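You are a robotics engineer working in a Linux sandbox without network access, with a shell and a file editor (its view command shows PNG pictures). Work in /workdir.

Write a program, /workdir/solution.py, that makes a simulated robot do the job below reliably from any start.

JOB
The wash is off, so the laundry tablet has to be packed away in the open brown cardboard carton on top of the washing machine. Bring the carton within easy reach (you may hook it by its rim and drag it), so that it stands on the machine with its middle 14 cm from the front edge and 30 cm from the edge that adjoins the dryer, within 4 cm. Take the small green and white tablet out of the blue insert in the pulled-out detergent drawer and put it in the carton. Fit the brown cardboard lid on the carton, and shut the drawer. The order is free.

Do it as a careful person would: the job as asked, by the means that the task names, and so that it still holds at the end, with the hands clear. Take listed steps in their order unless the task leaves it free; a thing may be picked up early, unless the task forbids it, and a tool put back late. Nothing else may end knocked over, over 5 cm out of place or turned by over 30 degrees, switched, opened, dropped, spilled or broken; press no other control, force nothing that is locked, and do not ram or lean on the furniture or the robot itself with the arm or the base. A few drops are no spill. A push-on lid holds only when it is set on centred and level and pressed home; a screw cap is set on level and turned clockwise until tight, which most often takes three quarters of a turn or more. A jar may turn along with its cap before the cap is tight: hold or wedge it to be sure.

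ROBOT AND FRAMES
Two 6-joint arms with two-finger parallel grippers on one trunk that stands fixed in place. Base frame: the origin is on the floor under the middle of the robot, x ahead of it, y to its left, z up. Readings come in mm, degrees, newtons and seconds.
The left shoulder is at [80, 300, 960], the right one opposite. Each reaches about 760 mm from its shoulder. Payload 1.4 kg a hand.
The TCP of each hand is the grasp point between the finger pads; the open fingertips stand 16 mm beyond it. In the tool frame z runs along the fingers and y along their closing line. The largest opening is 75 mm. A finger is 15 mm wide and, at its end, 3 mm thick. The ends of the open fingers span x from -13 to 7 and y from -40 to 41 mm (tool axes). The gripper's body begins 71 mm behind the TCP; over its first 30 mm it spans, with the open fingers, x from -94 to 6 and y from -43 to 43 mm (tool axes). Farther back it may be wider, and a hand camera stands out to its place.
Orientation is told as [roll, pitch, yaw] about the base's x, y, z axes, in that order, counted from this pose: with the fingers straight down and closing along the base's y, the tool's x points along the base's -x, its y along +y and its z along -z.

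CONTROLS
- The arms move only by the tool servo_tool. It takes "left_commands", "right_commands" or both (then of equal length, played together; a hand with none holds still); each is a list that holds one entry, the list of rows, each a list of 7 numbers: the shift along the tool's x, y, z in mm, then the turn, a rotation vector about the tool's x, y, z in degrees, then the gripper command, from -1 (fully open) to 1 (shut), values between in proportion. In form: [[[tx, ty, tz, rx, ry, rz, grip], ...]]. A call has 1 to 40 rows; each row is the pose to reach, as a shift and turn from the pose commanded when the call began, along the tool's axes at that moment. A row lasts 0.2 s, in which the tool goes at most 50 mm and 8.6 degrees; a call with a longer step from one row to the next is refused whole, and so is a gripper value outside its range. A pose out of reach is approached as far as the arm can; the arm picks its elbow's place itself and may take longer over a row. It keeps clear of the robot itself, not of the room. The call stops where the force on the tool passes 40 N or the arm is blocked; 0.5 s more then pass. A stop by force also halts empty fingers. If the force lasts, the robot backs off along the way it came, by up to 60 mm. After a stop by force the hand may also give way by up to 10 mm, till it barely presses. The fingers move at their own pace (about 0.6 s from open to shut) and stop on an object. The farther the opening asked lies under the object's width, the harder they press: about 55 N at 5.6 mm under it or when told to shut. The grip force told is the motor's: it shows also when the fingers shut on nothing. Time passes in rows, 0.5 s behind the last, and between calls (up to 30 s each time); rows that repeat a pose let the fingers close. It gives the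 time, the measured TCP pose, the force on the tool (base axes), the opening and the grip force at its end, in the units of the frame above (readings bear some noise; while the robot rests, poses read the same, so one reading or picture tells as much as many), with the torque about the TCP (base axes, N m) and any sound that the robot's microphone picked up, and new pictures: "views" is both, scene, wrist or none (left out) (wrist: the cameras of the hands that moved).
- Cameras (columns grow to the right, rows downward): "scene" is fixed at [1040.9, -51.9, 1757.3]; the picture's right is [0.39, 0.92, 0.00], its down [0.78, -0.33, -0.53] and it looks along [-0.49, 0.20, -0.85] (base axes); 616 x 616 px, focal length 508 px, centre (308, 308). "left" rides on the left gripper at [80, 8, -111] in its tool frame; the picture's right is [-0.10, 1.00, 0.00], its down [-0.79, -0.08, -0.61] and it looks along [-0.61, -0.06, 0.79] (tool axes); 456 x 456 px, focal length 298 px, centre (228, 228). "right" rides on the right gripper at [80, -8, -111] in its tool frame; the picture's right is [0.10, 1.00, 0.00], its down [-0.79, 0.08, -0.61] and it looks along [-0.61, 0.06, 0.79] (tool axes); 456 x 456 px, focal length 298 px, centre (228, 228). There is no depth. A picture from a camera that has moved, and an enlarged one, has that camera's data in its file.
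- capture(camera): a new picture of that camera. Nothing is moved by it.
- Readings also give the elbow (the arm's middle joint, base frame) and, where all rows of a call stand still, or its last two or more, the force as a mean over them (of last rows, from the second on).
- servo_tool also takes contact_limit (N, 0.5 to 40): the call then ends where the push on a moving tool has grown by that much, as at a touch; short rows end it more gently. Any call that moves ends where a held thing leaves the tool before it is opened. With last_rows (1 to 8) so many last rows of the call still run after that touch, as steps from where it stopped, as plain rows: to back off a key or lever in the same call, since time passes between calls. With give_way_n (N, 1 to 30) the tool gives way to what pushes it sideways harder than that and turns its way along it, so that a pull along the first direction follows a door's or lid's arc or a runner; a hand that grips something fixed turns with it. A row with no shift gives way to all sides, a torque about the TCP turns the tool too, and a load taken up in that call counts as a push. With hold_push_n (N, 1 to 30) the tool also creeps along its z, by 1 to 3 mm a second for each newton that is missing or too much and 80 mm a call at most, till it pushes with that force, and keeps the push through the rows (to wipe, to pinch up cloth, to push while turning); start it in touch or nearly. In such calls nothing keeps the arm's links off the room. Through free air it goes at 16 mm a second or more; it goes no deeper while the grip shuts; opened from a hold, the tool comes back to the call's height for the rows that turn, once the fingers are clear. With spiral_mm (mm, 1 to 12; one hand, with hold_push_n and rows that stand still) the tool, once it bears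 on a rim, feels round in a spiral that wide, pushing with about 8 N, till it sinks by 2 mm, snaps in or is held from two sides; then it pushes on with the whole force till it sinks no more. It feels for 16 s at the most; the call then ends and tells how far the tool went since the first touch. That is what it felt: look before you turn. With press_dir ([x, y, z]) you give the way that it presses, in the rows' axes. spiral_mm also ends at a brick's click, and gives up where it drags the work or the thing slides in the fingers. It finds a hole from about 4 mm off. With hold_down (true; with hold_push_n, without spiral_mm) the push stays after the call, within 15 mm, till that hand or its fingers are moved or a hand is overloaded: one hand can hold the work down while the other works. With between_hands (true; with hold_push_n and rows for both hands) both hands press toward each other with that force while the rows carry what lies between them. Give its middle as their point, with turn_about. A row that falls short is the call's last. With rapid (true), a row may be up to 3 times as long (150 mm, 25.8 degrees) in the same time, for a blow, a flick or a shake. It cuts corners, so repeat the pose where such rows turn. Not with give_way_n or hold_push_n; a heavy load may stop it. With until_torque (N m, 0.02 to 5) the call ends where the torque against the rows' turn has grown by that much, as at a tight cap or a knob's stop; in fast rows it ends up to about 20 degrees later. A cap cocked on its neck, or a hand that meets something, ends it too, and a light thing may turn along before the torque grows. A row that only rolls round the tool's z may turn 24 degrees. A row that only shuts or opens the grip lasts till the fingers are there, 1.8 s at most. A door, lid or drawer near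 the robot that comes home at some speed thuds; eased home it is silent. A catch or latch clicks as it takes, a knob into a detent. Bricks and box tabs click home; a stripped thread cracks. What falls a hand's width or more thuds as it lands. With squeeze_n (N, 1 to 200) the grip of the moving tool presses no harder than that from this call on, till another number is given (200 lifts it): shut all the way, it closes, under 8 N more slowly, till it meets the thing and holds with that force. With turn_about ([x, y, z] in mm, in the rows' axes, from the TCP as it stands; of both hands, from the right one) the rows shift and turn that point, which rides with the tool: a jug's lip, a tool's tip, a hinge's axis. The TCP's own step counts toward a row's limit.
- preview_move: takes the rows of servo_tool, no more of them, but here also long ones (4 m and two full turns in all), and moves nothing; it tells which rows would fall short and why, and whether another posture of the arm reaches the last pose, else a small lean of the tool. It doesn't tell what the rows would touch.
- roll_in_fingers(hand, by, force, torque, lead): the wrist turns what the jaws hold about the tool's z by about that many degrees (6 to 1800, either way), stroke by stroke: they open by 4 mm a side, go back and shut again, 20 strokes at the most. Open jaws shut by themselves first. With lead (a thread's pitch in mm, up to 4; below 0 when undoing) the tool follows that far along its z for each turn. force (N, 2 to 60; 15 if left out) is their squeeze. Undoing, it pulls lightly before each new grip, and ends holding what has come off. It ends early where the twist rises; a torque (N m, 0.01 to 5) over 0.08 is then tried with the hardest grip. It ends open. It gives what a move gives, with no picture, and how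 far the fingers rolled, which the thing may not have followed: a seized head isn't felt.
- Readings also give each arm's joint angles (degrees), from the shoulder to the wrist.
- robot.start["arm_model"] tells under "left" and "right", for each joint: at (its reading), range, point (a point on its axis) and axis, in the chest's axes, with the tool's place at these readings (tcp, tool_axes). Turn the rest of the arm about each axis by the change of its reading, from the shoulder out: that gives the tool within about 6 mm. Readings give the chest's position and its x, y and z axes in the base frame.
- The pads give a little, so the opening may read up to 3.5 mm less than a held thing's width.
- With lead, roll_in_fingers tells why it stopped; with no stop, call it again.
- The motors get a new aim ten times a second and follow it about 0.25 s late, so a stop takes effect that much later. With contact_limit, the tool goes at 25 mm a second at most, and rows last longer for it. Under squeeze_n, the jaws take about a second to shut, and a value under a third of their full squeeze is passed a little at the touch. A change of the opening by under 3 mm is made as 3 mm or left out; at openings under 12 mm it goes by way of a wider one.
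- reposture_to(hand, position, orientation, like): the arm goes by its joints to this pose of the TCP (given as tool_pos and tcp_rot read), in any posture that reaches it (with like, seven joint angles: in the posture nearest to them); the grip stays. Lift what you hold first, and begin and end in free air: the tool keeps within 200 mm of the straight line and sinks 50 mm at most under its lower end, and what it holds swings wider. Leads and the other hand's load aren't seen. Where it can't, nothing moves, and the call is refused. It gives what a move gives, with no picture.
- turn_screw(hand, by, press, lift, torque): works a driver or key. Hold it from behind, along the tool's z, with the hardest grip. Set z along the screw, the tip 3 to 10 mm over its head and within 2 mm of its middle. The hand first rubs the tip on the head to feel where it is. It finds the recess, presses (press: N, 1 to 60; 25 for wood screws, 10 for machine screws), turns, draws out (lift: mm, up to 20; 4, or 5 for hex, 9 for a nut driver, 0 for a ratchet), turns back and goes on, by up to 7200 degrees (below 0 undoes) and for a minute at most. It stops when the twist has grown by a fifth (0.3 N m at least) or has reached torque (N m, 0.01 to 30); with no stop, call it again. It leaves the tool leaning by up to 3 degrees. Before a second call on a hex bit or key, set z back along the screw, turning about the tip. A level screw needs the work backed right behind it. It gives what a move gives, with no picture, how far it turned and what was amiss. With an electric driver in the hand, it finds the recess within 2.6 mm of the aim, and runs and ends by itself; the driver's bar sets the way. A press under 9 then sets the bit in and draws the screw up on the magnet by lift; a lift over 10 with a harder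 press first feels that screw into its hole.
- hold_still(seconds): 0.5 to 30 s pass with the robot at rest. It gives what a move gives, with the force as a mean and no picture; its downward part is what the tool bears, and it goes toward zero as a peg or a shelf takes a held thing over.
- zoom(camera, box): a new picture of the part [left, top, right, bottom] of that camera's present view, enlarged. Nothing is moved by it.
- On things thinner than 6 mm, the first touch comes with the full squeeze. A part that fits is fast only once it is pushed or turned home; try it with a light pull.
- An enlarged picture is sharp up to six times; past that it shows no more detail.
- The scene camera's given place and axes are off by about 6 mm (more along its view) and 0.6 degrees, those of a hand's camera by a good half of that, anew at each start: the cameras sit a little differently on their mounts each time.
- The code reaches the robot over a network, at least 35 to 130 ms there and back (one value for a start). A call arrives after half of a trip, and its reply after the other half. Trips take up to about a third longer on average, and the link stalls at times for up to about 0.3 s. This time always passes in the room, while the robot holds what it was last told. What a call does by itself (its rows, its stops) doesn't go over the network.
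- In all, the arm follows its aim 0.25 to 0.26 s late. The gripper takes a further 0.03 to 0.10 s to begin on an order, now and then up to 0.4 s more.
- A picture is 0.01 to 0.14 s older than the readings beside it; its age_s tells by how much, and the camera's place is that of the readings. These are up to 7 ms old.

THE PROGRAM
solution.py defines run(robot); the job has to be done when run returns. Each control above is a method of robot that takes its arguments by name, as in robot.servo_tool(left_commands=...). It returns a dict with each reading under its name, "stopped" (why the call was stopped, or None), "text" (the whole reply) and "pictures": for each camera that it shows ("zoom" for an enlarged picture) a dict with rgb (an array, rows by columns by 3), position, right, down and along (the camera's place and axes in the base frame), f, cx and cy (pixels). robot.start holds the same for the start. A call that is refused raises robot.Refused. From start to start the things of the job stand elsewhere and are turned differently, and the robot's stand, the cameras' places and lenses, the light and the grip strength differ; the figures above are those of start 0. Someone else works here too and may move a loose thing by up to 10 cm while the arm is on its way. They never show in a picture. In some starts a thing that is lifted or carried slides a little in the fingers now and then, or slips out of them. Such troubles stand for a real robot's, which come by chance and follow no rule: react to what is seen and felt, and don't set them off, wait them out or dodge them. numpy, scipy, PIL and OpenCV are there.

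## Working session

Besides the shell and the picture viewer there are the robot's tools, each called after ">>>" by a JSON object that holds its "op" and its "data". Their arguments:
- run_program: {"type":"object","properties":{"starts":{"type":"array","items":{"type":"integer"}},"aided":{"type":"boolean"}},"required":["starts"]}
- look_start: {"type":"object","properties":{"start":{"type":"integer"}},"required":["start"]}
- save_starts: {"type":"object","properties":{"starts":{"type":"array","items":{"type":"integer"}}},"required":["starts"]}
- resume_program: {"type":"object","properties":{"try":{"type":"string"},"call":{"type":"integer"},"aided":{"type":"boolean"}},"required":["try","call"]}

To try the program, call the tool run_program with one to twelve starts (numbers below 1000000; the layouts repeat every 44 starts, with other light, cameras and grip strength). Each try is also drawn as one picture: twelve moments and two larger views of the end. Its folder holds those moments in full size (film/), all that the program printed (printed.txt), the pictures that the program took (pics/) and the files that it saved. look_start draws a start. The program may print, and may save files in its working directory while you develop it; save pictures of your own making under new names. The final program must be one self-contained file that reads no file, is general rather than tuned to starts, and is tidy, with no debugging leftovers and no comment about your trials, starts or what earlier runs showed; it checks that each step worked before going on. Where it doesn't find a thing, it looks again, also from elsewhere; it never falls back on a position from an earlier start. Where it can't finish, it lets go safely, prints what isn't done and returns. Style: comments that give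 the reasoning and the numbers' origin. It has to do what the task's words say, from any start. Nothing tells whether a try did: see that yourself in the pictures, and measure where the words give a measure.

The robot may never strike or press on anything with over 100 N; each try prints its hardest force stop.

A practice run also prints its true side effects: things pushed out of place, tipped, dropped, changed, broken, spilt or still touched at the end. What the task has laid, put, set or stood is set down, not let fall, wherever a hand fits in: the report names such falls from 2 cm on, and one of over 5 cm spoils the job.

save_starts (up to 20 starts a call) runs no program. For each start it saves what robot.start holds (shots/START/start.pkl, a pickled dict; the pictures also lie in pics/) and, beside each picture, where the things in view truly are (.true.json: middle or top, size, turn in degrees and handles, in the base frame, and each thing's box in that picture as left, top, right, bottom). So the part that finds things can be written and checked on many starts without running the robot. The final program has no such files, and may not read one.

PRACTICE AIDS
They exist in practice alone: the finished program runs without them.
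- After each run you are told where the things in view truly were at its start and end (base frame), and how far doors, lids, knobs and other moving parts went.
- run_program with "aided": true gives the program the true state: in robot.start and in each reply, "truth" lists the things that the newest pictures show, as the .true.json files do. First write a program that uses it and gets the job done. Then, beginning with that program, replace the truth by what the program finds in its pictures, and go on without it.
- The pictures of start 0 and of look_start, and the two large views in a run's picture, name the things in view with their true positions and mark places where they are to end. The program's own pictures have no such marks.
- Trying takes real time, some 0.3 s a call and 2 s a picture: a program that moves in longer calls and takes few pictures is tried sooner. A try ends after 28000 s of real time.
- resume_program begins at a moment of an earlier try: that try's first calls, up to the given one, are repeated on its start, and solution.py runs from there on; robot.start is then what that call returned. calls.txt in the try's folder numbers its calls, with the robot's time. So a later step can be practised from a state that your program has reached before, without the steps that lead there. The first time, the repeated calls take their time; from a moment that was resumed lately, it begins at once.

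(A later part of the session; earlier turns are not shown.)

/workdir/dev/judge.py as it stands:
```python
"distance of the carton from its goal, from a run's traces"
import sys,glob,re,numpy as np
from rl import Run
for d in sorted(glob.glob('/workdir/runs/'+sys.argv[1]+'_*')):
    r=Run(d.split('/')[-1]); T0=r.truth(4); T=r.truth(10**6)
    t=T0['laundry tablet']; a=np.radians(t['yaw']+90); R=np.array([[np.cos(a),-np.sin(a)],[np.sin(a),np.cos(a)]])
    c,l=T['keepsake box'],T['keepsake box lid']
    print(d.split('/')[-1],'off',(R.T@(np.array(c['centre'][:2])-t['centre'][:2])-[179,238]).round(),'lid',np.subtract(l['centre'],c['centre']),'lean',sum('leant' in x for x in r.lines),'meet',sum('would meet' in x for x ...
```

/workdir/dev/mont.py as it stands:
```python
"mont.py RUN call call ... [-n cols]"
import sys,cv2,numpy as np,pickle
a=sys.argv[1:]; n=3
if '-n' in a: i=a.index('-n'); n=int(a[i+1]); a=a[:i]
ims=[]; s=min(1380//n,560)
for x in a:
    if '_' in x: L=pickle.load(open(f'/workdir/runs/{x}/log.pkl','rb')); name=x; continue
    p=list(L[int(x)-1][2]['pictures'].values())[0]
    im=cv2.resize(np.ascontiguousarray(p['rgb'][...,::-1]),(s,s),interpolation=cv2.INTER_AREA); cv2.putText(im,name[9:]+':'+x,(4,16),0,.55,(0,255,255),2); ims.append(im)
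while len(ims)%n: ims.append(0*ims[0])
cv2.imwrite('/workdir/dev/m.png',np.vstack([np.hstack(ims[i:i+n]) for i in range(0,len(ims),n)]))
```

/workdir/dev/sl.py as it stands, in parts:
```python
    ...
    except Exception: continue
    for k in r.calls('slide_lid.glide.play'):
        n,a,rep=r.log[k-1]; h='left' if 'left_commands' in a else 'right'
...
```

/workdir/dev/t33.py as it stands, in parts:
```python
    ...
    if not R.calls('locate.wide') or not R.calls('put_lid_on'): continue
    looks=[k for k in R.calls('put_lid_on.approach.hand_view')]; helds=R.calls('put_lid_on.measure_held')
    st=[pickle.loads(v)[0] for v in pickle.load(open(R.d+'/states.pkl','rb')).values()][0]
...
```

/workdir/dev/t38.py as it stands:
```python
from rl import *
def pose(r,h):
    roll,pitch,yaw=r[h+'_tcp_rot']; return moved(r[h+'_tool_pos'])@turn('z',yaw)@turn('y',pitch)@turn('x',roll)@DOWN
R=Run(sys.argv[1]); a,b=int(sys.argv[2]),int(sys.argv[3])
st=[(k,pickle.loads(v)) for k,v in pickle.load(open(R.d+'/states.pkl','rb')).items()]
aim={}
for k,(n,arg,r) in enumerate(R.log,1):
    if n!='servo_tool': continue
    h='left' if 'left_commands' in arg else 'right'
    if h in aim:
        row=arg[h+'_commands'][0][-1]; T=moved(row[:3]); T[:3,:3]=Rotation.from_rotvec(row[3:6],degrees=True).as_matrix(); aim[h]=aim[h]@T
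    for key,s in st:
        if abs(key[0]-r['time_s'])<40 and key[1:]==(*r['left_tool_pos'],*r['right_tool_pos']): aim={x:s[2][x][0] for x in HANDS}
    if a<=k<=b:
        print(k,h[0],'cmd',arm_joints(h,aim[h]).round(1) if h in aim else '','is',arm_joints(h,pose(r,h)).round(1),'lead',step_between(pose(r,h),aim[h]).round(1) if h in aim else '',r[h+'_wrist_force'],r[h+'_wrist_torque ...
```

>>> {"op": "run_program", "data": {"starts": [227,228,229,230,231,232,233,234,235,236,237,238], "aided": true}}

```text
start 227: the program ran to its end; ended at 243 s after 180 calls; force stops 0; side effects: none; picture: runs/042_start227/film.png
truly, at the start (base frame, mm): keepsake box middle [746.0, 403.0, 898.0], turned 6.0 degrees; washing machine top top [640.0, 310.0, 850.0], turned -90.0 degrees; laundry tablet middle [454.0, -8.0, 754.0], turned -90.0 degrees; keepsake box lid middle [440.0, 443.0, 862.0], turned 61.0 degrees; washing machine detergent drawer middle [454.0, -33.0, 763.0], slid to 170.0 (shut 0.0, open 170.0); detergent insert middle [454.0, -8.0, 766.0], turned 0.0 degrees; washing machine programme dial middle [632.0, 69.0, 779.0], turned to 0.0 degrees (shut 0.0, open 300.0); laundry soap bar middle [818.0, 210.0, 864.0], turned -90.0 degrees
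truly, at the end (base frame, mm): keepsake box middle [623.0, 252.0, 898.0], turned 4.0 degrees; keepsake box lid middle [623.0, 254.0, 936.0], turned 4.0 degrees; washing machine detergent drawer middle [454.0, 137.0, 763.0], slid to 0.0 (shut 0.0, open 170.0)
truly, parts that move: washing machine detergent drawer slides from 0 (shut) to 170 (open) mm: 170 at the start, 0 to 170 on the way, 0 at the end; washing machine programme dial turns from 0 (shut) to 300 (open) degrees: 0 at the start, 0 to 0 on the way, 0 at the end; washing machine start key slides from 0 (shut) to 2 (open) mm: -0 at the start, -0 to -0 on the way, -0 at the end; washing machine power key slides from 0 (shut) to 2 (open) mm: -0 at the start, -0 to -0 on the way, -0 at the end; washing machine door turns from 0 (shut) to 125 (open) degrees: 0 at the start, 0 to 0 on the way, 0 at the end
drag12 pack38 shut67 slide89 put110 nudge146 press164 end180 <Done.>

start 228: the program ran to its end; ended at 288 s after 204 calls; force stops 0; side effects: none; picture: runs/042_start228/film.png
truly, at the start (base frame, mm): keepsake box middle [609.0, 443.0, 898.0], turned -94.0 degrees; washing machine top top [640.0, 310.0, 850.0], turned -90.0 degrees; laundry tablet middle [454.0, -8.0, 754.0], turned -90.0 degrees; keepsake box lid middle [424.0, 397.0, 862.0], turned -78.0 degrees; washing machine detergent drawer middle [454.0, -33.0, 763.0], slid to 170.0 (shut 0.0, open 170.0); detergent insert middle [454.0, -8.0, 766.0], turned 0.0 degrees
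truly, at the end (base frame, mm): keepsake box middle [637.0, 236.0, 898.0], turned -93.0 degrees; keepsake box lid middle [638.0, 238.0, 936.0], turned -93.0 degrees; washing machine detergent drawer middle [454.0, 137.0, 763.0], slid to -0.0 (shut 0.0, open 170.0)
truly, parts that move: washing machine detergent drawer slides from 0 (shut) to 170 (open) mm: 170 at the start, -0 to 170 on the way, -0 at the end; washing machine door turns from 0 (shut) to 125 (open) degrees: 0 at the start, 0 to 0 on the way, 0 at the end; washing machine start key slides from 0 (shut) to 2 (open) mm: -0 at the start, -0 to -0 on the way, -0 at the end; washing machine power key slides from 0 (shut) to 2 (open) mm: -0 at the start, -0 to -0 on the way, -0 at the end; washing machine programme dial turns from 0 (shut) to 300 (open) degrees: 0 at the start, 0 to 0 on the way, 0 at the end
pack12 shut37 slide72 <the finger has slipped on the lid> slide88 drag106 put125 nudge173 press191 end204 <Done.>

start 229: the program ran to its end; ended at 298 s after 217 calls; force stops 1, the hardest at 40 N; side effects: none; picture: runs/042_start229/film.png
truly, at the start (base frame, mm): keepsake box middle [769.0, 377.0, 898.0], turned -8.0 degrees; laundry tablet middle [504.0, 42.0, 754.0], turned -90.0 degrees; keepsake box lid middle [476.0, 352.0, 862.0], turned 175.0 degrees; washing machine detergent drawer middle [504.0, 17.0, 763.0], slid to 170.0 (shut 0.0, open 170.0); detergent insert middle [504.0, 42.0, 766.0], turned 0.0 degrees; washing machine programme dial middle [682.0, 119.0, 779.0], turned to 0.0 degrees (shut 0.0, open 300.0)
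truly, at the end (base frame, mm): keepsake box middle [671.0, 292.0, 898.0], turned -10.0 degrees; keepsake box lid middle [671.0, 294.0, 936.0], turned 170.0 degrees; washing machine detergent drawer middle [504.0, 187.0, 763.0], slid to 0.0 (shut 0.0, open 170.0)
truly, parts that move: washing machine detergent drawer slides from 0 (shut) to 170 (open) mm: 170 at the start, -0 to 170 on the way, 0 at the end; washing machine programme dial turns from 0 (shut) to 300 (open) degrees: 0 at the start, 0 to 0 on the way, 0 at the end; washing machine start key slides from 0 (shut) to 2 (open) mm: -0 at the start, -0 to -0 on the way, -0 at the end; washing machine power key slides from 0 (shut) to 2 (open) mm: -0 at the start, -0 to -0 on the way, -0 at the end; washing machine door turns from 0 (shut) to 125 (open) degrees: 0 at the start, 0 to 0 on the way, 0 at the end
drag12 pack36 shut65 drag94 drag112 put138 nudge185 press203 end217 <Done.>

start 230: the program ran to its end; ended at 261 s after 182 calls; force stops 0; side effects: none; picture: runs/042_start230/film.png
truly, at the start (base frame, mm): keepsake box middle [689.0, 288.0, 898.0], turned 56.0 degrees; washing machine top top [640.0, 310.0, 850.0], turned -90.0 degrees; laundry tablet middle [454.0, -8.0, 754.0], turned -90.0 degrees; keepsake box lid middle [429.0, 412.0, 862.0], turned 74.0 degrees; washing machine detergent drawer middle [454.0, -33.0, 763.0], slid to 170.0 (shut 0.0, open 170.0); detergent insert middle [454.0, -8.0, 766.0], turned 0.0 degrees; washing machine programme dial middle [632.0, 69.0, 779.0], turned to 0.0 degrees (shut 0.0, open 300.0)
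truly, at the end (base frame, mm): keepsake box middle [639.0, 224.0, 898.0], turned 52.0 degrees; washing machine top top [640.0, 310.0, 850.0], turned -90.0 degrees; keepsake box lid middle [639.0, 225.0, 936.0], turned 52.0 degrees; washing machine detergent drawer middle [454.0, 137.0, 763.0], slid to 0.0 (shut 0.0, open 170.0)
truly, parts that move: washing machine detergent drawer slides from 0 (shut) to 170 (open) mm: 170 at the start, -0 to 170 on the way, 0 at the end; washing machine programme dial turns from 0 (shut) to 300 (open) degrees: 0 at the start, 0 to 0 on the way, 0 at the end; washing machine start key slides from 0 (shut) to 2 (open) mm: -0 at the start, -0 to -0 on the way, -0 at the end; washing machine power key slides from 0 (shut) to 2 (open) mm: -0 at the start, -0 to -0 on the way, -0 at the end; washing machine door turns from 0 (shut) to 125 (open) degrees: 0 at the start, 0 to 0 on the way, 0 at the end
drag12 <the carton has been moved> pack20 shut46 slide69 drag88 put110 nudge152 press169 end182 <Done.>

start 231: the program ran to its end; ended at 353 s after 242 calls; force stops 0; side effects: none; picture: runs/042_start231/film.png
truly, at the start (base frame, mm): keepsake box middle [702.0, 428.0, 898.0], turned 163.0 degrees; washing machine top top [640.0, 310.0, 850.0], turned -90.0 degrees; laundry tablet middle [454.0, -8.0, 754.0], turned -90.0 degrees; keepsake box lid middle [463.0, 410.0, 862.0], turned -167.0 degrees; washing machine detergent drawer middle [454.0, -33.0, 763.0], slid to 170.0 (shut 0.0, open 170.0); detergent insert middle [454.0, -8.0, 766.0], turned 0.0 degrees; laundry soap bar middle [805.0, 210.0, 864.0], turned -90.0 degrees
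truly, at the end (base frame, mm): keepsake box middle [634.0, 241.0, 898.0], turned -172.0 degrees; washing machine top top [640.0, 310.0, 850.0], turned -90.0 degrees; keepsake box lid middle [634.0, 243.0, 936.0], turned -172.0 degrees; washing machine detergent drawer middle [454.0, 137.0, 763.0], slid to -0.0 (shut 0.0, open 170.0)
truly, parts that move: washing machine detergent drawer slides from 0 (shut) to 170 (open) mm: 170 at the start, -0 to 170 on the way, -0 at the end; washing machine start key slides from 0 (shut) to 2 (open) mm: -0 at the start, -0 to -0 on the way, -0 at the end; washing machine power key slides from 0 (shut) to 2 (open) mm: -0 at the start, -0 to -0 on the way, -0 at the end; washing machine door turns from 0 (shut) to 125 (open) degrees: 0 at the start, 0 to 0 on the way, 0 at the end; washing machine programme dial turns from 0 (shut) to 300 (open) degrees: 0 at the start, 0 to 0 on the way, 0 at the end
drag12 drag29 drag46 pack71 shut100 slide127 drag145 put167 nudge211 press227 end242 <Done.>

start 232: the program ran to its end; ended at 244 s after 160 calls; force stops 0; side effects: none; picture: runs/042_start232/film.png
truly, at the start (base frame, mm): keepsake box middle [640.0, 379.0, 898.0], turned -146.0 degrees; washing machine top top [590.0, 260.0, 850.0], turned -90.0 degrees; laundry tablet middle [404.0, -58.0, 754.0], turned -90.0 degrees; keepsake box lid middle [384.0, 288.0, 862.0], turned 104.0 degrees; washing machine detergent drawer middle [404.0, -83.0, 763.0], slid to 170.0 (shut 0.0, open 170.0); washing machine programme dial middle [582.0, 19.0, 779.0], turned to 0.0 degrees (shut 0.0, open 300.0); detergent insert middle [404.0, -58.0, 766.0], turned 0.0 degrees; laundry soap bar middle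 [810.0, 134.0, 864.0], turned -90.0 degrees; washing machine start key middle [777.0, 27.0, 775.0], slid to -0.0 (shut 0.0, open 2.0); washing machine power key middle [832.0, 27.0, 775.0], slid to -0.0 (shut 0.0, open 2.0); washing machine door middle [588.0, 11.0, 510.0], turned to 0.0 degrees (shut 0.0, open 125.0)
truly, at the end (base frame, mm): keepsake box middle [580.0, 193.0, 898.0], turned -148.0 degrees; keepsake box lid middle [581.0, 194.0, 936.0], turned 32.0 degrees; washing machine detergent drawer middle [404.0, 87.0, 763.0], slid to -0.0 (shut 0.0, open 170.0)
truly, parts that move: washing machine detergent drawer slides from 0 (shut) to 170 (open) mm: 170 at the start, -0 to 170 on the way, -0 at the end; washing machine programme dial turns from 0 (shut) to 300 (open) degrees: 0 at the start, 0 to 0 on the way, 0 at the end; washing machine start key slides from 0 (shut) to 2 (open) mm: -0 at the start, -0 to -0 on the way, -0 at the end; washing machine power key slides from 0 (shut) to 2 (open) mm: -0 at the start, -0 to -0 on the way, -0 at the end; washing machine door turns from 0 (shut) to 125 (open) degrees: 0 at the start, 0 to 0 on the way, 0 at the end
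pack12 shut38 slide59 drag75 put99 nudge131 press147 end160 <Done.>

start 233: the program ran to its end; ended at 306 s after 228 calls; force stops 0; side effects: none; picture: runs/042_start233/film.png
truly, at the start (base frame, mm): keepsake box middle [758.0, 208.0, 898.0], turned 20.0 degrees; washing machine top top [690.0, 210.0, 850.0], turned -90.0 degrees; laundry tablet middle [504.0, -108.0, 754.0], turned -90.0 degrees; keepsake box lid middle [509.0, 178.0, 862.0], turned 46.0 degrees; washing machine detergent drawer middle [504.0, -133.0, 763.0], slid to 170.0 (shut 0.0, open 170.0); detergent insert middle [504.0, -108.0, 766.0], turned 0.0 degrees; washing machine programme dial middle [682.0, -31.0, 779.0], turned to 0.0 degrees (shut 0.0, open 300.0)
truly, at the end (base frame, mm): keepsake box middle [679.0, 152.0, 898.0], turned -10.0 degrees; keepsake box lid middle [680.0, 154.0, 936.0], turned -10.0 degrees; washing machine detergent drawer middle [504.0, 37.0, 763.0], slid to -0.0 (shut 0.0, open 170.0)
truly, parts that move: washing machine detergent drawer slides from 0 (shut) to 170 (open) mm: 170 at the start, -0 to 170 on the way, -0 at the end; washing machine programme dial turns from 0 (shut) to 300 (open) degrees: 0 at the start, 0 to 0 on the way, 0 at the end; washing machine start key slides from 0 (shut) to 2 (open) mm: -0 at the start, -0 to -0 on the way, -0 at the end; washing machine power key slides from 0 (shut) to 2 (open) mm: -0 at the start, -0 to -0 on the way, -0 at the end; washing machine drum turns from 0 (shut) to 360 (open) degrees: 0 at the start, 0 to 0 on the way, 0 at the end; washing machine door turns from 0 (shut) to 125 (open) degrees: 0 at the start, 0 to 0 on the way, 0 at the end
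drag12 drag33 pack53 shut81 slide107 drag127 put149 nudge194 press213 end228 <Done.>

start 234: the program ran to its end; ended at 288 s after 216 calls; force stops 1, the hardest at 40 N; side effects: none; picture: runs/042_start234/film.png
truly, at the start (base frame, mm): keepsake box middle [615.0, -346.0, 898.0], turned -158.0 degrees; washing machine top top [686.0, -318.0, 850.0], turned 135.0 degrees; laundry tablet middle [593.0, 38.0, 754.0], turned 135.0 degrees; keepsake box lid middle [741.0, -141.0, 862.0], turned 161.0 degrees; washing machine detergent drawer middle [575.0, 56.0, 763.0], slid to 170.0 (shut 0.0, open 170.0); laundry soap bar middle [400.0, -343.0, 864.0], turned 135.0 degrees; washing machine power key middle [350.0, -325.0, 775.0], slid to -0.0 (shut 0.0, open 2.0); washing machine start key middle [389.0, -286.0, 775.0], slid to -0.0 (shut 0.0, open 2.0); detergent insert middle [593.0, 38.0, 766.0], turned -135.0 degrees
truly, at the end (base frame, mm): keepsake box middle [630.0, -251.0, 898.0], turned -172.0 degrees; keepsake box lid middle [631.0, -250.0, 936.0], turned -172.0 degrees; washing machine detergent drawer middle [695.0, -64.0, 763.0], slid to 0.0 (shut 0.0, open 170.0); laundry soap bar middle [400.0, -343.0, 864.0], turned 135.0 degrees
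truly, parts that move: washing machine detergent drawer slides from 0 (shut) to 170 (open) mm: 170 at the start, -0 to 170 on the way, 0 at the end; washing machine power key slides from 0 (shut) to 2 (open) mm: -0 at the start, -0 to -0 on the way, -0 at the end; washing machine start key slides from 0 (shut) to 2 (open) mm: -0 at the start, -0 to -0 on the way, -0 at the end; washing machine door turns from 0 (shut) to 125 (open) degrees: 0 at the start, 0 to 0 on the way, 0 at the end; washing machine programme dial turns from 0 (shut) to 300 (open) degrees: 0 at the start, 0 to 0 on the way, 0 at the end
slide12 <the finger has slipped on the lid> slide28 pack48 shut76 drag97 put119 nudge166 nudge181 press200 end216 <Done.>

start 235: the program ran to its end; ended at 343 s after 224 calls; force stops 1, the hardest at 40 N; side effects: cufflink box lid on the floor; cufflink box lid was dropped, not set down; picture: runs/042_start235/film.png
truly, at the start (base frame, mm): keepsake box middle [588.0, -461.0, 898.0], turned 132.0 degrees; washing machine top top [686.0, -318.0, 850.0], turned 135.0 degrees; laundry tablet middle [593.0, 38.0, 754.0], turned 135.0 degrees; keepsake box lid middle [718.0, -112.0, 862.0], turned 103.0 degrees; washing machine detergent drawer middle [575.0, 56.0, 763.0], slid to 170.0 (shut 0.0, open 170.0); tumble dryer programme dial middle [170.0, -464.0, 779.0], turned to 0.0 degrees (shut 0.0, open 210.0); laundry soap bar middle [403.0, -346.0, 864.0], turned 135.0 degrees; detergent insert middle [593.0, 38.0, 766.0], turned -135.0 degrees; tumble dryer door middle [74.0, -550.0, 510.0], turned to 0.0 degrees (shut 0.0, open 125.0); washing machine cord middle [648.0, -703.0, 777.0]
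truly, at the end (base frame, mm): keepsake box middle [613.0, -260.0, 898.0], turned 145.0 degrees; laundry tablet middle [639.0, -263.0, 862.0], turned 151.0 degrees; keepsake box lid middle [184.0, 548.0, 12.0], turned -42.0 degrees; washing machine detergent drawer middle [695.0, -64.0, 763.0], slid to -0.0 (shut 0.0, open 170.0); laundry soap bar middle [403.0, -346.0, 864.0], turned 135.0 degrees; washing machine power key middle [350.0, -325.0, 775.0], slid to -0.0 (shut 0.0, open 2.0); washing machine start key middle [389.0, -286.0, 775.0], slid to -0.0 (shut 0.0, open 2.0)
truly, parts that move: washing machine detergent drawer slides from 0 (shut) to 170 (open) mm: 170 at the start, -0 to 170 on the way, -0 at the end; tumble dryer programme dial turns from 0 (shut) to 210 (open) degrees: 0 at the start, 0 to 0 on the way, 0 at the end; tumble dryer door turns from 0 (shut) to 125 (open) degrees: 0 at the start, 0 to 0 on the way, 0 at the end; washing machine programme dial turns from 0 (shut) to 300 (open) degrees: 0 at the start, 0 to 0 on the way, 0 at the end; washing machine door turns from 0 (shut) to 125 (open) degrees: 0 at the start, 0 to 0 on the way, 0 at the end; washing machine start key slides from 0 (shut) to 2 (open) mm: -0 at the start, -0 to -0 on the way, -0 at the end; washing machine power key slides from 0 (shut) to 2 (open) mm: -0 at the start, -0 to -0 on the way, -0 at the end
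slide12 pack32 shut65 slide88 drag111 put131 <the carton and the lid aren't both to be seen> <the carton and the lid aren't both to be seen> <the carton and the lid aren't both to be seen> <the carton and the lid aren't both to be seen> <the carton and the lid aren't both to be seen> <the carton and the lid aren't both to be seen> <the carton and the lid aren't both to be seen> <the carton and the lid aren't both to be seen> <the carton and the lid aren't both to be seen> <the carton and the lid aren't both to be seen> <the carton and the lid aren't both to be seen> <the carton and the lid aren't both to be seen> <the carton and the lid aren't both to be seen> <the carton and the lid aren't both to be seen> <Not done: the lid isn't home>

start 236: the program ran to its end; ended at 284 s after 207 calls; force stops 0; side effects: none; picture: runs/042_start236/film.png
truly, at the start (base frame, mm): keepsake box middle [783.0, 331.0, 898.0], turned -178.0 degrees; washing machine top top [640.0, 210.0, 850.0], turned -90.0 degrees; laundry tablet middle [454.0, -108.0, 754.0], turned -90.0 degrees; keepsake box lid middle [467.0, 133.0, 862.0], turned -136.0 degrees; washing machine detergent drawer middle [454.0, -133.0, 763.0], slid to 170.0 (shut 0.0, open 170.0); detergent insert middle [454.0, -108.0, 766.0], turned 0.0 degrees; washing machine programme dial middle [632.0, -31.0, 779.0], turned to 0.0 degrees (shut 0.0, open 300.0)
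truly, at the end (base frame, mm): keepsake box middle [621.0, 124.0, 898.0], turned 171.0 degrees; washing machine top top [640.0, 210.0, 850.0], turned -90.0 degrees; keepsake box lid middle [622.0, 126.0, 936.0], turned 171.0 degrees; washing machine detergent drawer middle [454.0, 37.0, 763.0], slid to -0.0 (shut 0.0, open 170.0)
truly, parts that move: washing machine detergent drawer slides from 0 (shut) to 170 (open) mm: 170 at the start, -0 to 170 on the way, -0 at the end; washing machine programme dial turns from 0 (shut) to 300 (open) degrees: 0 at the start, 0 to 0 on the way, 0 at the end; washing machine door turns from 0 (shut) to 125 (open) degrees: 0 at the start, 0 to 0 on the way, 0 at the end; washing machine power key slides from 0 (shut) to 2 (open) mm: -0 at the start, -0 to -0 on the way, -0 at the end; washing machine start key slides from 0 (shut) to 2 (open) mm: -0 at the start, -0 to -0 on the way, -0 at the end
drag12 pack32 shut66 slide89 drag109 put135 nudge174 press193 end207 <Done.>

start 237: the program ran to its end; ended at 300 s after 215 calls; force stops 0; side effects: none; picture: runs/042_start237/film.png
truly, at the start (base frame, mm): keepsake box middle [714.0, 377.0, 898.0], turned 9.0 degrees; washing machine top top [640.0, 210.0, 850.0], turned -90.0 degrees; laundry tablet middle [454.0, -108.0, 754.0], turned -90.0 degrees; keepsake box lid middle [494.0, 332.0, 862.0], turned 96.0 degrees; washing machine detergent drawer middle [454.0, -133.0, 763.0], slid to 170.0 (shut 0.0, open 170.0); detergent insert middle [454.0, -108.0, 766.0], turned 0.0 degrees; washing machine programme dial middle [632.0, -31.0, 779.0], turned to 0.0 degrees (shut 0.0, open 300.0)
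truly, at the end (base frame, mm): keepsake box middle [637.0, 137.0, 898.0], turned -83.0 degrees; keepsake box lid middle [638.0, 138.0, 936.0], turned 97.0 degrees; washing machine detergent drawer middle [454.0, 37.0, 763.0], slid to 0.0 (shut 0.0, open 170.0)
truly, parts that move: washing machine detergent drawer slides from 0 (shut) to 170 (open) mm: 170 at the start, -0 to 170 on the way, 0 at the end; washing machine programme dial turns from 0 (shut) to 300 (open) degrees: 0 at the start, 0 to 0 on the way, 0 at the end; washing machine start key slides from 0 (shut) to 2 (open) mm: -0 at the start, -0 to -0 on the way, -0 at the end; washing machine power key slides from 0 (shut) to 2 (open) mm: -0 at the start, -0 to -0 on the way, -0 at the end; washing machine door turns from 0 (shut) to 125 (open) degrees: 0 at the start, 0 to 0 on the way, 0 at the end
drag12 pack39 shut64 drag89 slide106 drag124 put144 nudge185 press202 end215 <Done.>

start 238: the program ran to its end; ended at 242 s after 170 calls; force stops 1, the hardest at 40 N; side effects: none; picture: runs/042_start238/film.png
truly, at the start (base frame, mm): keepsake box middle [660.0, 563.0, 898.0], turned 127.0 degrees; washing machine top top [590.0, 460.0, 850.0], turned -90.0 degrees; laundry tablet middle [404.0, 142.0, 754.0], turned -90.0 degrees; keepsake box lid middle [384.0, 515.0, 862.0], turned 84.0 degrees; washing machine detergent drawer middle [404.0, 117.0, 763.0], slid to 170.0 (shut 0.0, open 170.0)
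truly, at the end (base frame, mm): keepsake box middle [587.0, 399.0, 898.0], turned 98.0 degrees; keepsake box lid middle [588.0, 400.0, 936.0], turned 98.0 degrees; washing machine detergent drawer middle [404.0, 287.0, 763.0], slid to 0.0 (shut 0.0, open 170.0); folded t-shirt middle [374.0, -804.0, 1109.0], turned 179.0 degrees; folded t-shirt middle [375.0, -802.0, 1221.0], turned -179.0 degrees; folded t-shirt middle [384.0, -806.0, 1165.0], turned 179.0 degrees; folded t-shirt middle [381.0, -808.0, 1193.0], turned 179.0 degrees; folded t-shirt middle [383.0, -805.0, 1081.0], turned 180.0 degrees; folded t-shirt middle [382.0, -814.0, 1137.0], turned -180.0 degrees
truly, parts that move: washing machine detergent drawer slides from 0 (shut) to 170 (open) mm: 170 at the start, -0 to 170 on the way, 0 at the end; washing machine programme dial turns from 0 (shut) to 300 (open) degrees: 0 at the start, 0 to 0 on the way, 0 at the end; washing machine start key slides from 0 (shut) to 2 (open) mm: -0 at the start, -0 to -0 on the way, -0 at the end; washing machine power key slides from 0 (shut) to 2 (open) mm: -0 at the start, -0 to -0 on the way, -0 at the end; washing machine door turns from 0 (shut) to 125 (open) degrees: 0 at the start, 0 to 0 on the way, 0 at the end
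drag12 pack33 shut60 slide84 put102 nudge135 press155 end170 <Done.>
```

```bash
cd /workdir/dev; python3 judge.py 042 | cut -c5-40 | paste - - -; sed -n '/^# \[131/,/^# Setback/p' ../runs/042_start235/trace.txt | cut -c1-270 | sed 's/put_lid_on.//; s/.glide.play//'; for s in 229 234 235 238; do grep -i "force" ../runs/042_start$s/trace.txt | cut -c1-260; done
```

```text
start227 off [-10.  22.] lid [ 0.  2	start228 off [4. 6.] lid [ 1.  2. 38	start229 off [-12.  12.] lid [ 0.  2
start230 off [ 6. -6.] lid [ 0.  1. 	start231 off [ 1. 11.] lid [ 0.  2. 	start232 off [-3. 13.] lid [ 1.  1. 
start233 off [-4. 22.] lid [ 1.  2. 	start234 off [-1. -7.] lid [ 1.  1. 	start235 off [ 18. -13.] lid [-429. 
start236 off [-12.  -6.] lid [ 1.  2	start237 off [4. 7.] lid [ 1.  1. 38	start238 off [ 4. 19.] lid [ 1.  1. 
# [131] C(203,229,-78) L(10,132,53) carton[1.3, 1.0, 0.0, 0.3] lid[1.5, 0.4, 0.5, 0.0] -> left c6 dip3 2s
132 approach.grip.play l x1 t189.5 [316.3, 386.7, 1165.1] [-0.5, -46.1, 22.1] F[-0.1, -0.3, -3.5] gap 62.3 0.1  ['stops so far: 1, the hardest at 40 N']
133 approach.travel.play l x22 t194.6 [643.9, 81.3, 927.7] [87.9, 1.9, -154.5] F[-2.3, 0.2, 2.7] gap 62.3 0.0  ['stops so far: 1, the hardest at 40 N']
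134 approach.stands_still.measure.close_view 
135 approach.settle l x2 t195.8 [637.9, 76.9, 915.6] [86.8, 0.2, -156.8] F[-4.3, 0.2, 0.9] gap 62.3 0.0  ['stops so far: 1, the hardest at 40 N']
136 approach.settle l x1 t196.6 [640.1, 76.6, 918.0] [86.9, 0.1, -156.8] F[-3.9, 1.6, 1.6] gap 62.3 0.0  ['stops so far: 1, the hardest at 40 N']
137 approach.hand_view 
# fix lid 1.0 [-13.  -5.  15.]
138 reach l x3 t198.1 [627.6, 69.2, 920.2] [86.4, -0.8, -157.5] F[5.7, -1.4, -3.1] gap 62.3 0.0  ['stops so far: 1, the hardest at 40 N']
139 reach.settle l x2 t199.2 [626.1, 69.3, 931.2] [86.9, -0.3, -157.1] F[4.5, 0.2, 0.4] gap 62.3 0.1  ['stops so far: 1, the hardest at 40 N']
140 take.reach l x7 t201.3 [627.1, 67.0, 891.7] [87.1, 0.1, -157.2] F[-3.9, 1.5, 2.8] gap 62.3 0.1  ['stops so far: 1, the hardest at 40 N']
141 take.reach.settle l x1 t202.1 [628.9, 65.7, 885.0] [87.2, 0.1, -157.2] F[-4.8, 1.7, 2.7] gap 62.3 0.1  ['stops so far: 1, the hardest at 40 N']
142 take.reach l x6 t203.9 [655.0, 28.9, 885.6] [87.6, 1.1, -156.8] F[-9.5, 3.3, 4.5] gap 62.3 0.0  ['stops so far: 1, the hardest at 40 N']
143 take.reach.settle l x1 t204.8 [654.3, 27.6, 880.4] [87.1, 0.2, -156.9] F[-4.4, 1.6, 0.8] gap 62.3 0.1  ['stops so far: 1, the hardest at 40 N']
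144 take.grip.play l x1 t207.6 [654.8, 26.8, 883.9] [87.8, 1.2, -157.0] F[-1.8, 0.8, 2.0] gap 25.1 20.8  ['stops so far: 1, the hardest at 40 N'] lid ([678.0, -64.0, 866.0], 98.0, 2)
145 take.<lambda>.grasp_error.measure.close_view 
146 take.<lambda>.grasp_error.close_view 
# dbg finger [ 4.5 -1.6  0. ] 0.87 [ 2.4  1.4 -1.   0.5  2.4  0.1]
147 take l x10 t210.6 [654.5, 26.7, 953.8] [86.6, -0.4, -157.0] F[3.3, -0.5, -3.8] gap 23.9 20.8  ['stops so far: 1, the hardest at 40 N'] lid ([677.0, -64.0, 927.0], 98.0, 6)
148 take.settle l x2 t211.7 [653.3, 27.4, 963.7] [86.8, -0.2, -157.0] F[6.5, -1.6, -3.0] gap 23.9 20.4  ['stops so far: 1, the hardest at 40 N'] lid ([676.0, -64.0, 938.0], 98.0, 6)
149 measure_held.close_view 
150 hold_lid_over_carton.travel.play l x23 t217.3 [498.1, -231.7, 1024.1] [99.4, 14.9, -105.0] F[-5.5, 11.7, 2.4] gap 23.9 20.0  ['stops so far: 1, the hardest at 40 N'] lid ([592.0, -288.0, 1005.0], 148.0, 21)
151 hold_lid_over_carton.reach l x2 t218.3 [491.2, -228.2, 994.8] [98.3, 14.6, -106.1] F[2.4, -3.5, -3.7] gap 23.9 20.2  ['stops so far: 1, the hardest at 40 N'] lid ([585.0, -284.0, 973.0], 147.0, 20)
152 hold_lid_over_carton.reach.settle l x2 t219.3 [489.3, -227.3, 1018.8] [99.5, 13.1, -106.1] F[3.5, -6.0, -1.6] gap 23.9 19.8  ['stops so far: 1, the hardest at 40 N'] lid ([583.0, -284.0, 1000.0], 147.0, 19)
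153 hold_lid_over_carton.reach.settle l x1 t220.3 [488.7, -228.3, 1014.1] [98.6, 13.4, -106.8] F[6.6, -14.1, -4.8] gap 23.9 19.8  ['stops so far: 1, the hardest at 40 N'] lid ([582.0, -285.0, 993.0], 147.0, 19)
154 hold_lid_over_carton.measure_held.close_view  lid ([582.0, -285.0, 992.0], 147.0, 19)
# held change [  3.8 -22.5  -8.8   6.8  -2.7  -0.7]
155 hold_lid_over_carton.measure.close_view 
156 lay_lid.reach l x4 t222.2 [483.4, -207.2, 1001.8] [98.1, 7.0, -106.4] F[3.6, -7.4, -1.6] gap 23.9 20.3  ['stops so far: 1, the hardest at 40 N'] lid ([576.0, -265.0, 985.0], 147.0, 13)
157 lay_lid.reach.settle l x1 t223.0 [484.1, -205.4, 1002.4] [98.1, 6.0, -106.2] F[3.2, -6.9, -2.7] gap 23.9 19.9  ['stops so far: 1, the hardest at 40 N'] lid ([576.0, -263.0, 986.0], 148.0, 12)
158 lay_lid l x6 t224.8 [483.9, -203.0, 992.4] [99.1, 5.0, -106.0] F[0.0, 0.9, 1.7] gap 23.9 20.0  ['stops so far: 1, the hardest at 40 N'] lid ([576.0, -261.0, 980.0], 148.0, 12)
# dbg rise 14.5
159 lay_lid.reach l x1 t225.7 [485.0, -202.0, 979.9] [100.6, 5.3, -105.5] F[-1.5, 1.8, 2.0] gap 23.9 20.2  ['stops so far: 1, the hardest at 40 N'] lid ([577.0, -259.0, 970.0], 148.0, 13)
160 lay_lid.reach.settle l x1 t226.4 [484.5, -202.6, 981.5] [100.7, 5.2, -105.6] F[-3.8, 7.6, 0.5] gap 23.9 19.3  ['stops so far: 1, the hardest at 40 N'] lid ([577.0, -259.0, 971.0], 148.0, 13)
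161 lay_lid.reach.settle l x1 t227.3 [485.5, -203.4, 985.9] [101.3, 5.6, -105.8] F[-4.3, 5.8, 1.1] gap 23.9 20.1  ['stops so far: 1, the hardest at 40 N'] lid ([577.0, -262.0, 976.0], 147.0, 14)
162 lay_lid.reach l x3 t228.5 [493.8, -190.6, 979.8] [100.2, 5.7, -106.6] F[4.8, -12.4, -6.5] gap 23.9 19.3  ['stops so far: 1, the hardest at 40 N'] carton ([611.0, -265.0, 898.0], 147.0, 0) tablet ([637.0, -268.0, 862.0], 153.0, 0) lid ([584.0, -
163 lay_lid.reach.settle l x2 t229.7 [495.5, -185.7, 985.9] [100.2, 5.4, -106.2] F[-1.6, 2.4, -0.6] gap 23.6 19.0  ['stops so far: 1, the hardest at 40 N'] carton ([612.0, -262.0, 898.0], 146.0, 0) tablet ([638.0, -265.0, 862.0], 152.0, 0) lid ([58
164 lay_lid.reach.settle l x1 t230.5 [495.8, -185.5, 986.4] [100.3, 5.2, -106.2] F[-2.8, 2.7, -1.6] gap 23.6 19.0  ['stops so far: 1, the hardest at 40 N'] carton ([612.0, -261.0, 898.0], 146.0, 0)
165 lay_lid l x10 t233.1 [508.9, -166.8, 979.8] [98.8, -7.0, -106.2] F[4.0, -8.8, -3.5] gap 23.6 19.0  ['stops so far: 1, the hardest at 40 N'] carton ([613.0, -260.0, 898.0], 145.0, 0) tablet ([639.0, -263.0, 862.0], 151.0, 0) lid ([600.0, -223.0,
166 grip.play l x1 t234.3 [508.7, -166.2, 982.6] [99.0, -7.6, -106.3] F[2.4, -5.5, -2.9] gap 74.9 0.0  ['stops so far: 1, the hardest at 40 N'] lid ([602.0, -221.0, 953.0], 149.0, 14)
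167 l x7 t236.3 [471.6, -139.2, 977.8] [99.0, -7.8, -106.5] F[3.0, -5.4, -2.7] gap 74.9 0.2  ['stops so far: 1, the hardest at 40 N'] lid ([574.0, -187.0, 949.0], 154.0, 13)
168 stand_back.travel.play l x24 t241.8 [316.3, 387.7, 1163.8] [0.3, -46.0, 21.3] F[-1.7, 0.1, -5.9] gap 74.9 0.1  ['heard: thud', 'stops so far: 1, the hardest at 40 N'] lid ([184.0, 548.0, 12.0], -42.0, 0)
169 survey.wide_view 
170 survey.<genexpr>.find_covered.measure_covered.close_view 
# Setback: the carton and the lid aren't both to be seen
88 shut_drawer.glide.play r x1 t116.4 [502.1, 119.4, 797.9] [7.5, -78.8, 63.1] F[-1.2, -2.4, -0.6] gap 0.0 0.8 stopped in row 1 (right hand): the force on the tool passed its limit at 40 N (the readings are from after the stop); the commanded pose is now the m
90 shut_drawer.glide.play l x2 t122.3 [638.7, -9.1, 795.8] [-10.8, -79.9, -47.2] F[2.3, 0.1, -0.3] gap 0.0 0.0 stopped in row 2 (left hand): the force on the tool passed its limit at 40 N (the readings are from after the stop); the commanded pose is now the me
81 shut_drawer.glide.play l x2 t112.7 [632.9, -14.3, 810.0] [-69.8, -54.7, 13.9] F[-0.1, 0.5, 0.4] gap 0.0 0.1 stopped in row 2 (left hand): the force on the tool passed its limit at 40 N (the readings are from after the stop); the commanded pose is now the me
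77 shut_drawer.glide.play r x1 t110.8 [392.3, 217.3, 817.8] [70.6, -56.6, 8.6] F[0.3, -1.4, -0.5] gap 0.2 0.4 stopped in row 1 (right hand): the force on the tool passed its limit at 40 N (the readings are from after the stop); the commanded pose is now the me
```

```bash
cd /workdir/dev; python3 mont.py 042_start235 146 149 154 -n 3; OMP_NUM_THREADS=1 python3 t38.py 042_start235 147 167; grep -E "^16[2-7] " ../runs/042_start235/trace.txt | grep -o "lid (.*"; ls ../runs/042_start235/film
```

```text
147 l cmd [-15.7  52.   86.2 -43.4 -53.   92.9] is [-15.8  52.8  87.1 -44.5 -51.1  93.8] lead [-2.1 -3.1 10.8 -0.7  0.4 -1.8] [3.3, -0.5, -3.8] [0.04, -0.15, -0.03] ["left joints allow a turn about the tool's z of: [20.0, -210.0]", 'stops so far: 1, the hardest at 40 N']
148 l cmd [-15.7  50.6  86.8 -43.1 -53.   92.8] is [-15.7  51.4  87.5 -43.8 -51.2  93.8] lead [-2.5 -3.3 10.7 -0.7  0.2 -1.8] [6.5, -1.6, -3.0] [0.06, -0.09, -0.02] ["left joints allow a turn about the tool's z of: [20.0, -210.0]", 'stops so far: 1, the hardest at 40 N']
150 l cmd [-63.2  69.   52.4 -43.4  43.9 112.1] is [-62.7  73.8  44.6 -41.2  44.5 114.1] lead [-8.9  3.6  5.4 -1.2  0.8 -1.5] [-5.5, 11.7, 2.4] [0.01, 0.08, -0.04] ["left joints allow a turn about the tool's z of: [0.0, -230.0]", 'stops so far: 1, the hardest at 40 N']
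151 l cmd [-63.7  66.5  59.1 -47.   43.2 110.1] is [-63.1  73.3  51.4 -46.   44.3 112.7] lead [-10.9   3.6  25.1  -2.5   0.6  -2.1] [2.4, -3.5, -3.7] [-0.01, -0.03, -0.07] ["left joints allow a turn about the tool's z of: [0.0, -220.0]", 'stops so far: 1, the hardest at 40 N']
152 l cmd [-63.8  64.5  59.5 -46.1  42.8 109.6] is [-63.2  70.7  52.  -45.7  44.2 112.4] lead [-10.7   2.8  17.9  -1.7   1.   -2.4] [3.5, -6.0, -1.6] [0.04, 0.01, -0.02] ["left joints allow a turn about the tool's z of: [0.0, -220.0]", 'stops so far: 1, the hardest at 40 N']
153 l cmd [-63.8  64.4  59.9 -45.8  42.5 109.3] is [-63.2  70.3  53.  -45.   43.8 111.7] lead [-10.1   3.1  18.9  -1.8   0.6  -2.1] [6.6, -14.1, -4.8] [0.1, 0.06, -0.05] ["left joints allow a turn about the tool's z of: [0.0, -220.0]", 'stops so far: 1, the hardest at 40 N']
156 l cmd [-63.4  60.3  69.5 -51.2  44.  102.2] is [-63.1  66.   63.4 -50.8  45.1 105.2] lead [-7.9  6.  19.9 -2.7  0.8 -1.8] [3.6, -7.4, -1.6] [0.15, 0.05, -0.03] ["left joints allow a turn about the tool's z of: [10.0, -220.0]", 'stops so far: 1, the hardest at 40 N']
157 l cmd [-63.1  60.2  69.6 -51.4  44.2 101.7] is [-63.   65.7  63.6 -50.9  45.4 104.3] lead [-6.7  6.7 20.2 -2.5  0.5 -1.7] [3.2, -6.9, -2.7] [0.09, 0.02, -0.02] ["left joints allow a turn about the tool's z of: [10.0, -220.0]", 'stops so far: 1, the hardest at 40 N']
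158 l cmd [-63.   63.9  69.7 -55.4  44.1 102. ] is [-62.9  67.3  64.  -54.2  45.4 104.4] lead [-5.   5.5  0.6 -1.1  1.  -1.6] [0.0, 0.9, 1.7] [0.13, 0.05, 0.01] ["left joints allow a turn about the tool's z of: [10.0, -220.0]", 'stops so far: 1, the hardest at 40 N']
159 l cmd [-62.9  66.5  68.2 -59.   43.8 104.1] is [-62.8  70.4  62.5 -58.   45.3 106.2] lead [-5.3  3.8  6.8 -1.2  0.7 -1.9] [-1.5, 1.8, 2.0] [0.1, 0.15, 0.06] ["left joints allow a turn about the tool's z of: [10.0, -220.0]", 'stops so far: 1, the hardest at 40 N']
160 l cmd [-62.9  66.1  68.  -58.7  43.6 104.3] is [-62.8  70.2  62.5 -57.9  45.2 106.2] lead [-5.1  3.1 10.5 -1.1  0.4 -2. ] [-3.8, 7.6, 0.5] [-0.08, -0.01, -0.05] ["left joints allow a turn about the tool's z of: [10.0, -220.0]", 'stops so far: 1, the hardest at 40 N']
161 l cmd [-62.9  65.8  67.7 -58.5  43.4 104.6] is [-62.7  70.2  62.1 -58.2  44.6 107. ] lead [-6.   3.  10.  -1.2  0.9 -1.9] [-4.3, 5.8, 1.1] [-0.01, 0.03, 0.03] ["left joints allow a turn about the tool's z of: [10.0, -220.0]", 'stops so far: 1, the hardest at 40 N']
162 l cmd [-61.1  62.3  73.2 -59.3  41.8 102.7] is [-61.2  67.8  67.4 -59.1  42.8 105.3] lead [-3.7  8.6 20.2 -2.2  0.6 -1.2] [4.8, -12.4, -6.5] [0.01, -0.01, 0.02] ["left joints allow a turn about the tool's z of: [10.0, -220.0]", 'stops so far: 1, the hardest at 40 N']
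163 l cmd [-60.7  61.2  73.7 -59.5  42.2 102.6] is [-60.9  66.4  68.7 -59.1  42.9 105.1] lead [-3.5  8.4 22.7 -2.8  0.2 -1. ] [-1.6, 2.4, -0.6] [0.13, 0.11, -0.15] ["left joints allow a turn about the tool's z of: [10.0, -220.0]", 'stops so far: 1, the hardest at 40 N']
164 l cmd [-60.7  61.3  73.2 -59.8  42.4 102.7] is [-60.9  66.4  68.7 -59.1  42.9 105. ] lead [-3.3  8.8 25.7 -3.2 -0.1 -0.7] [-2.8, 2.7, -1.6] [0.01, -0.02, -0.1] ["left joints allow a turn about the tool's z of: [10.0, -220.0]", 'stops so far: 1, the hardest at 40 N']
165 l cmd [-59.1  58.5  77.1 -57.1  42.   88.6] is [-59.2  63.5  72.1 -57.7  43.4  91.3] lead [-4.6  5.4 17.7 -2.   0.8 -1.7] [4.0, -8.8, -3.5] [0.05, 0.02, 0.0] ["left joints allow a turn about the tool's z of: [20.0, -200.0]", 'stops so far: 1, the hardest at 40 N']
166 l cmd [-59.1  58.5  77.1 -57.1  42.   88.6] is [-59.2  63.1  72.4 -57.8  43.4  90.8] lead [-4.4  4.8 14.9 -1.3  0.8 -1.6] [2.4, -5.5, -2.9] [0.07, 0.01, 0.05] ["left joints allow a turn about the tool's z of: [20.0, -200.0]", 'stops so far: 1, the hardest at 40 N']
167 l cmd [-61.7  51.3  93.8 -67.   44.5  89.3] is [-61.2  55.8  89.3 -67.8  45.2  91.2] lead [-9.1  4.7 14.2 -1.1  0.7 -1.4] [3.0, -5.4, -2.7] [0.05, 0.05, -0.02] ["left joints allow a turn about the tool's z of: [20.0, -200.0]", 'stops so far: 1, the hardest at 40 N']
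lid ([584.0, -250.0, 965.0], 147.0, 13)
lid ([586.0, -246.0, 971.0], 146.0, 12)
lid ([600.0, -223.0, 970.0], 148.0, 6)
lid ([602.0, -221.0, 953.0], 149.0, 14)
lid ([574.0, -187.0, 949.0], 154.0, 13)
00_0s.png
01_17s.png
02_53s.png
03_80s.png
04_102s.png
05_120s.png
06_173s.png
07_208s.png
08_247s.png
09_272s.png
10_321s.png
11_343s.png
```

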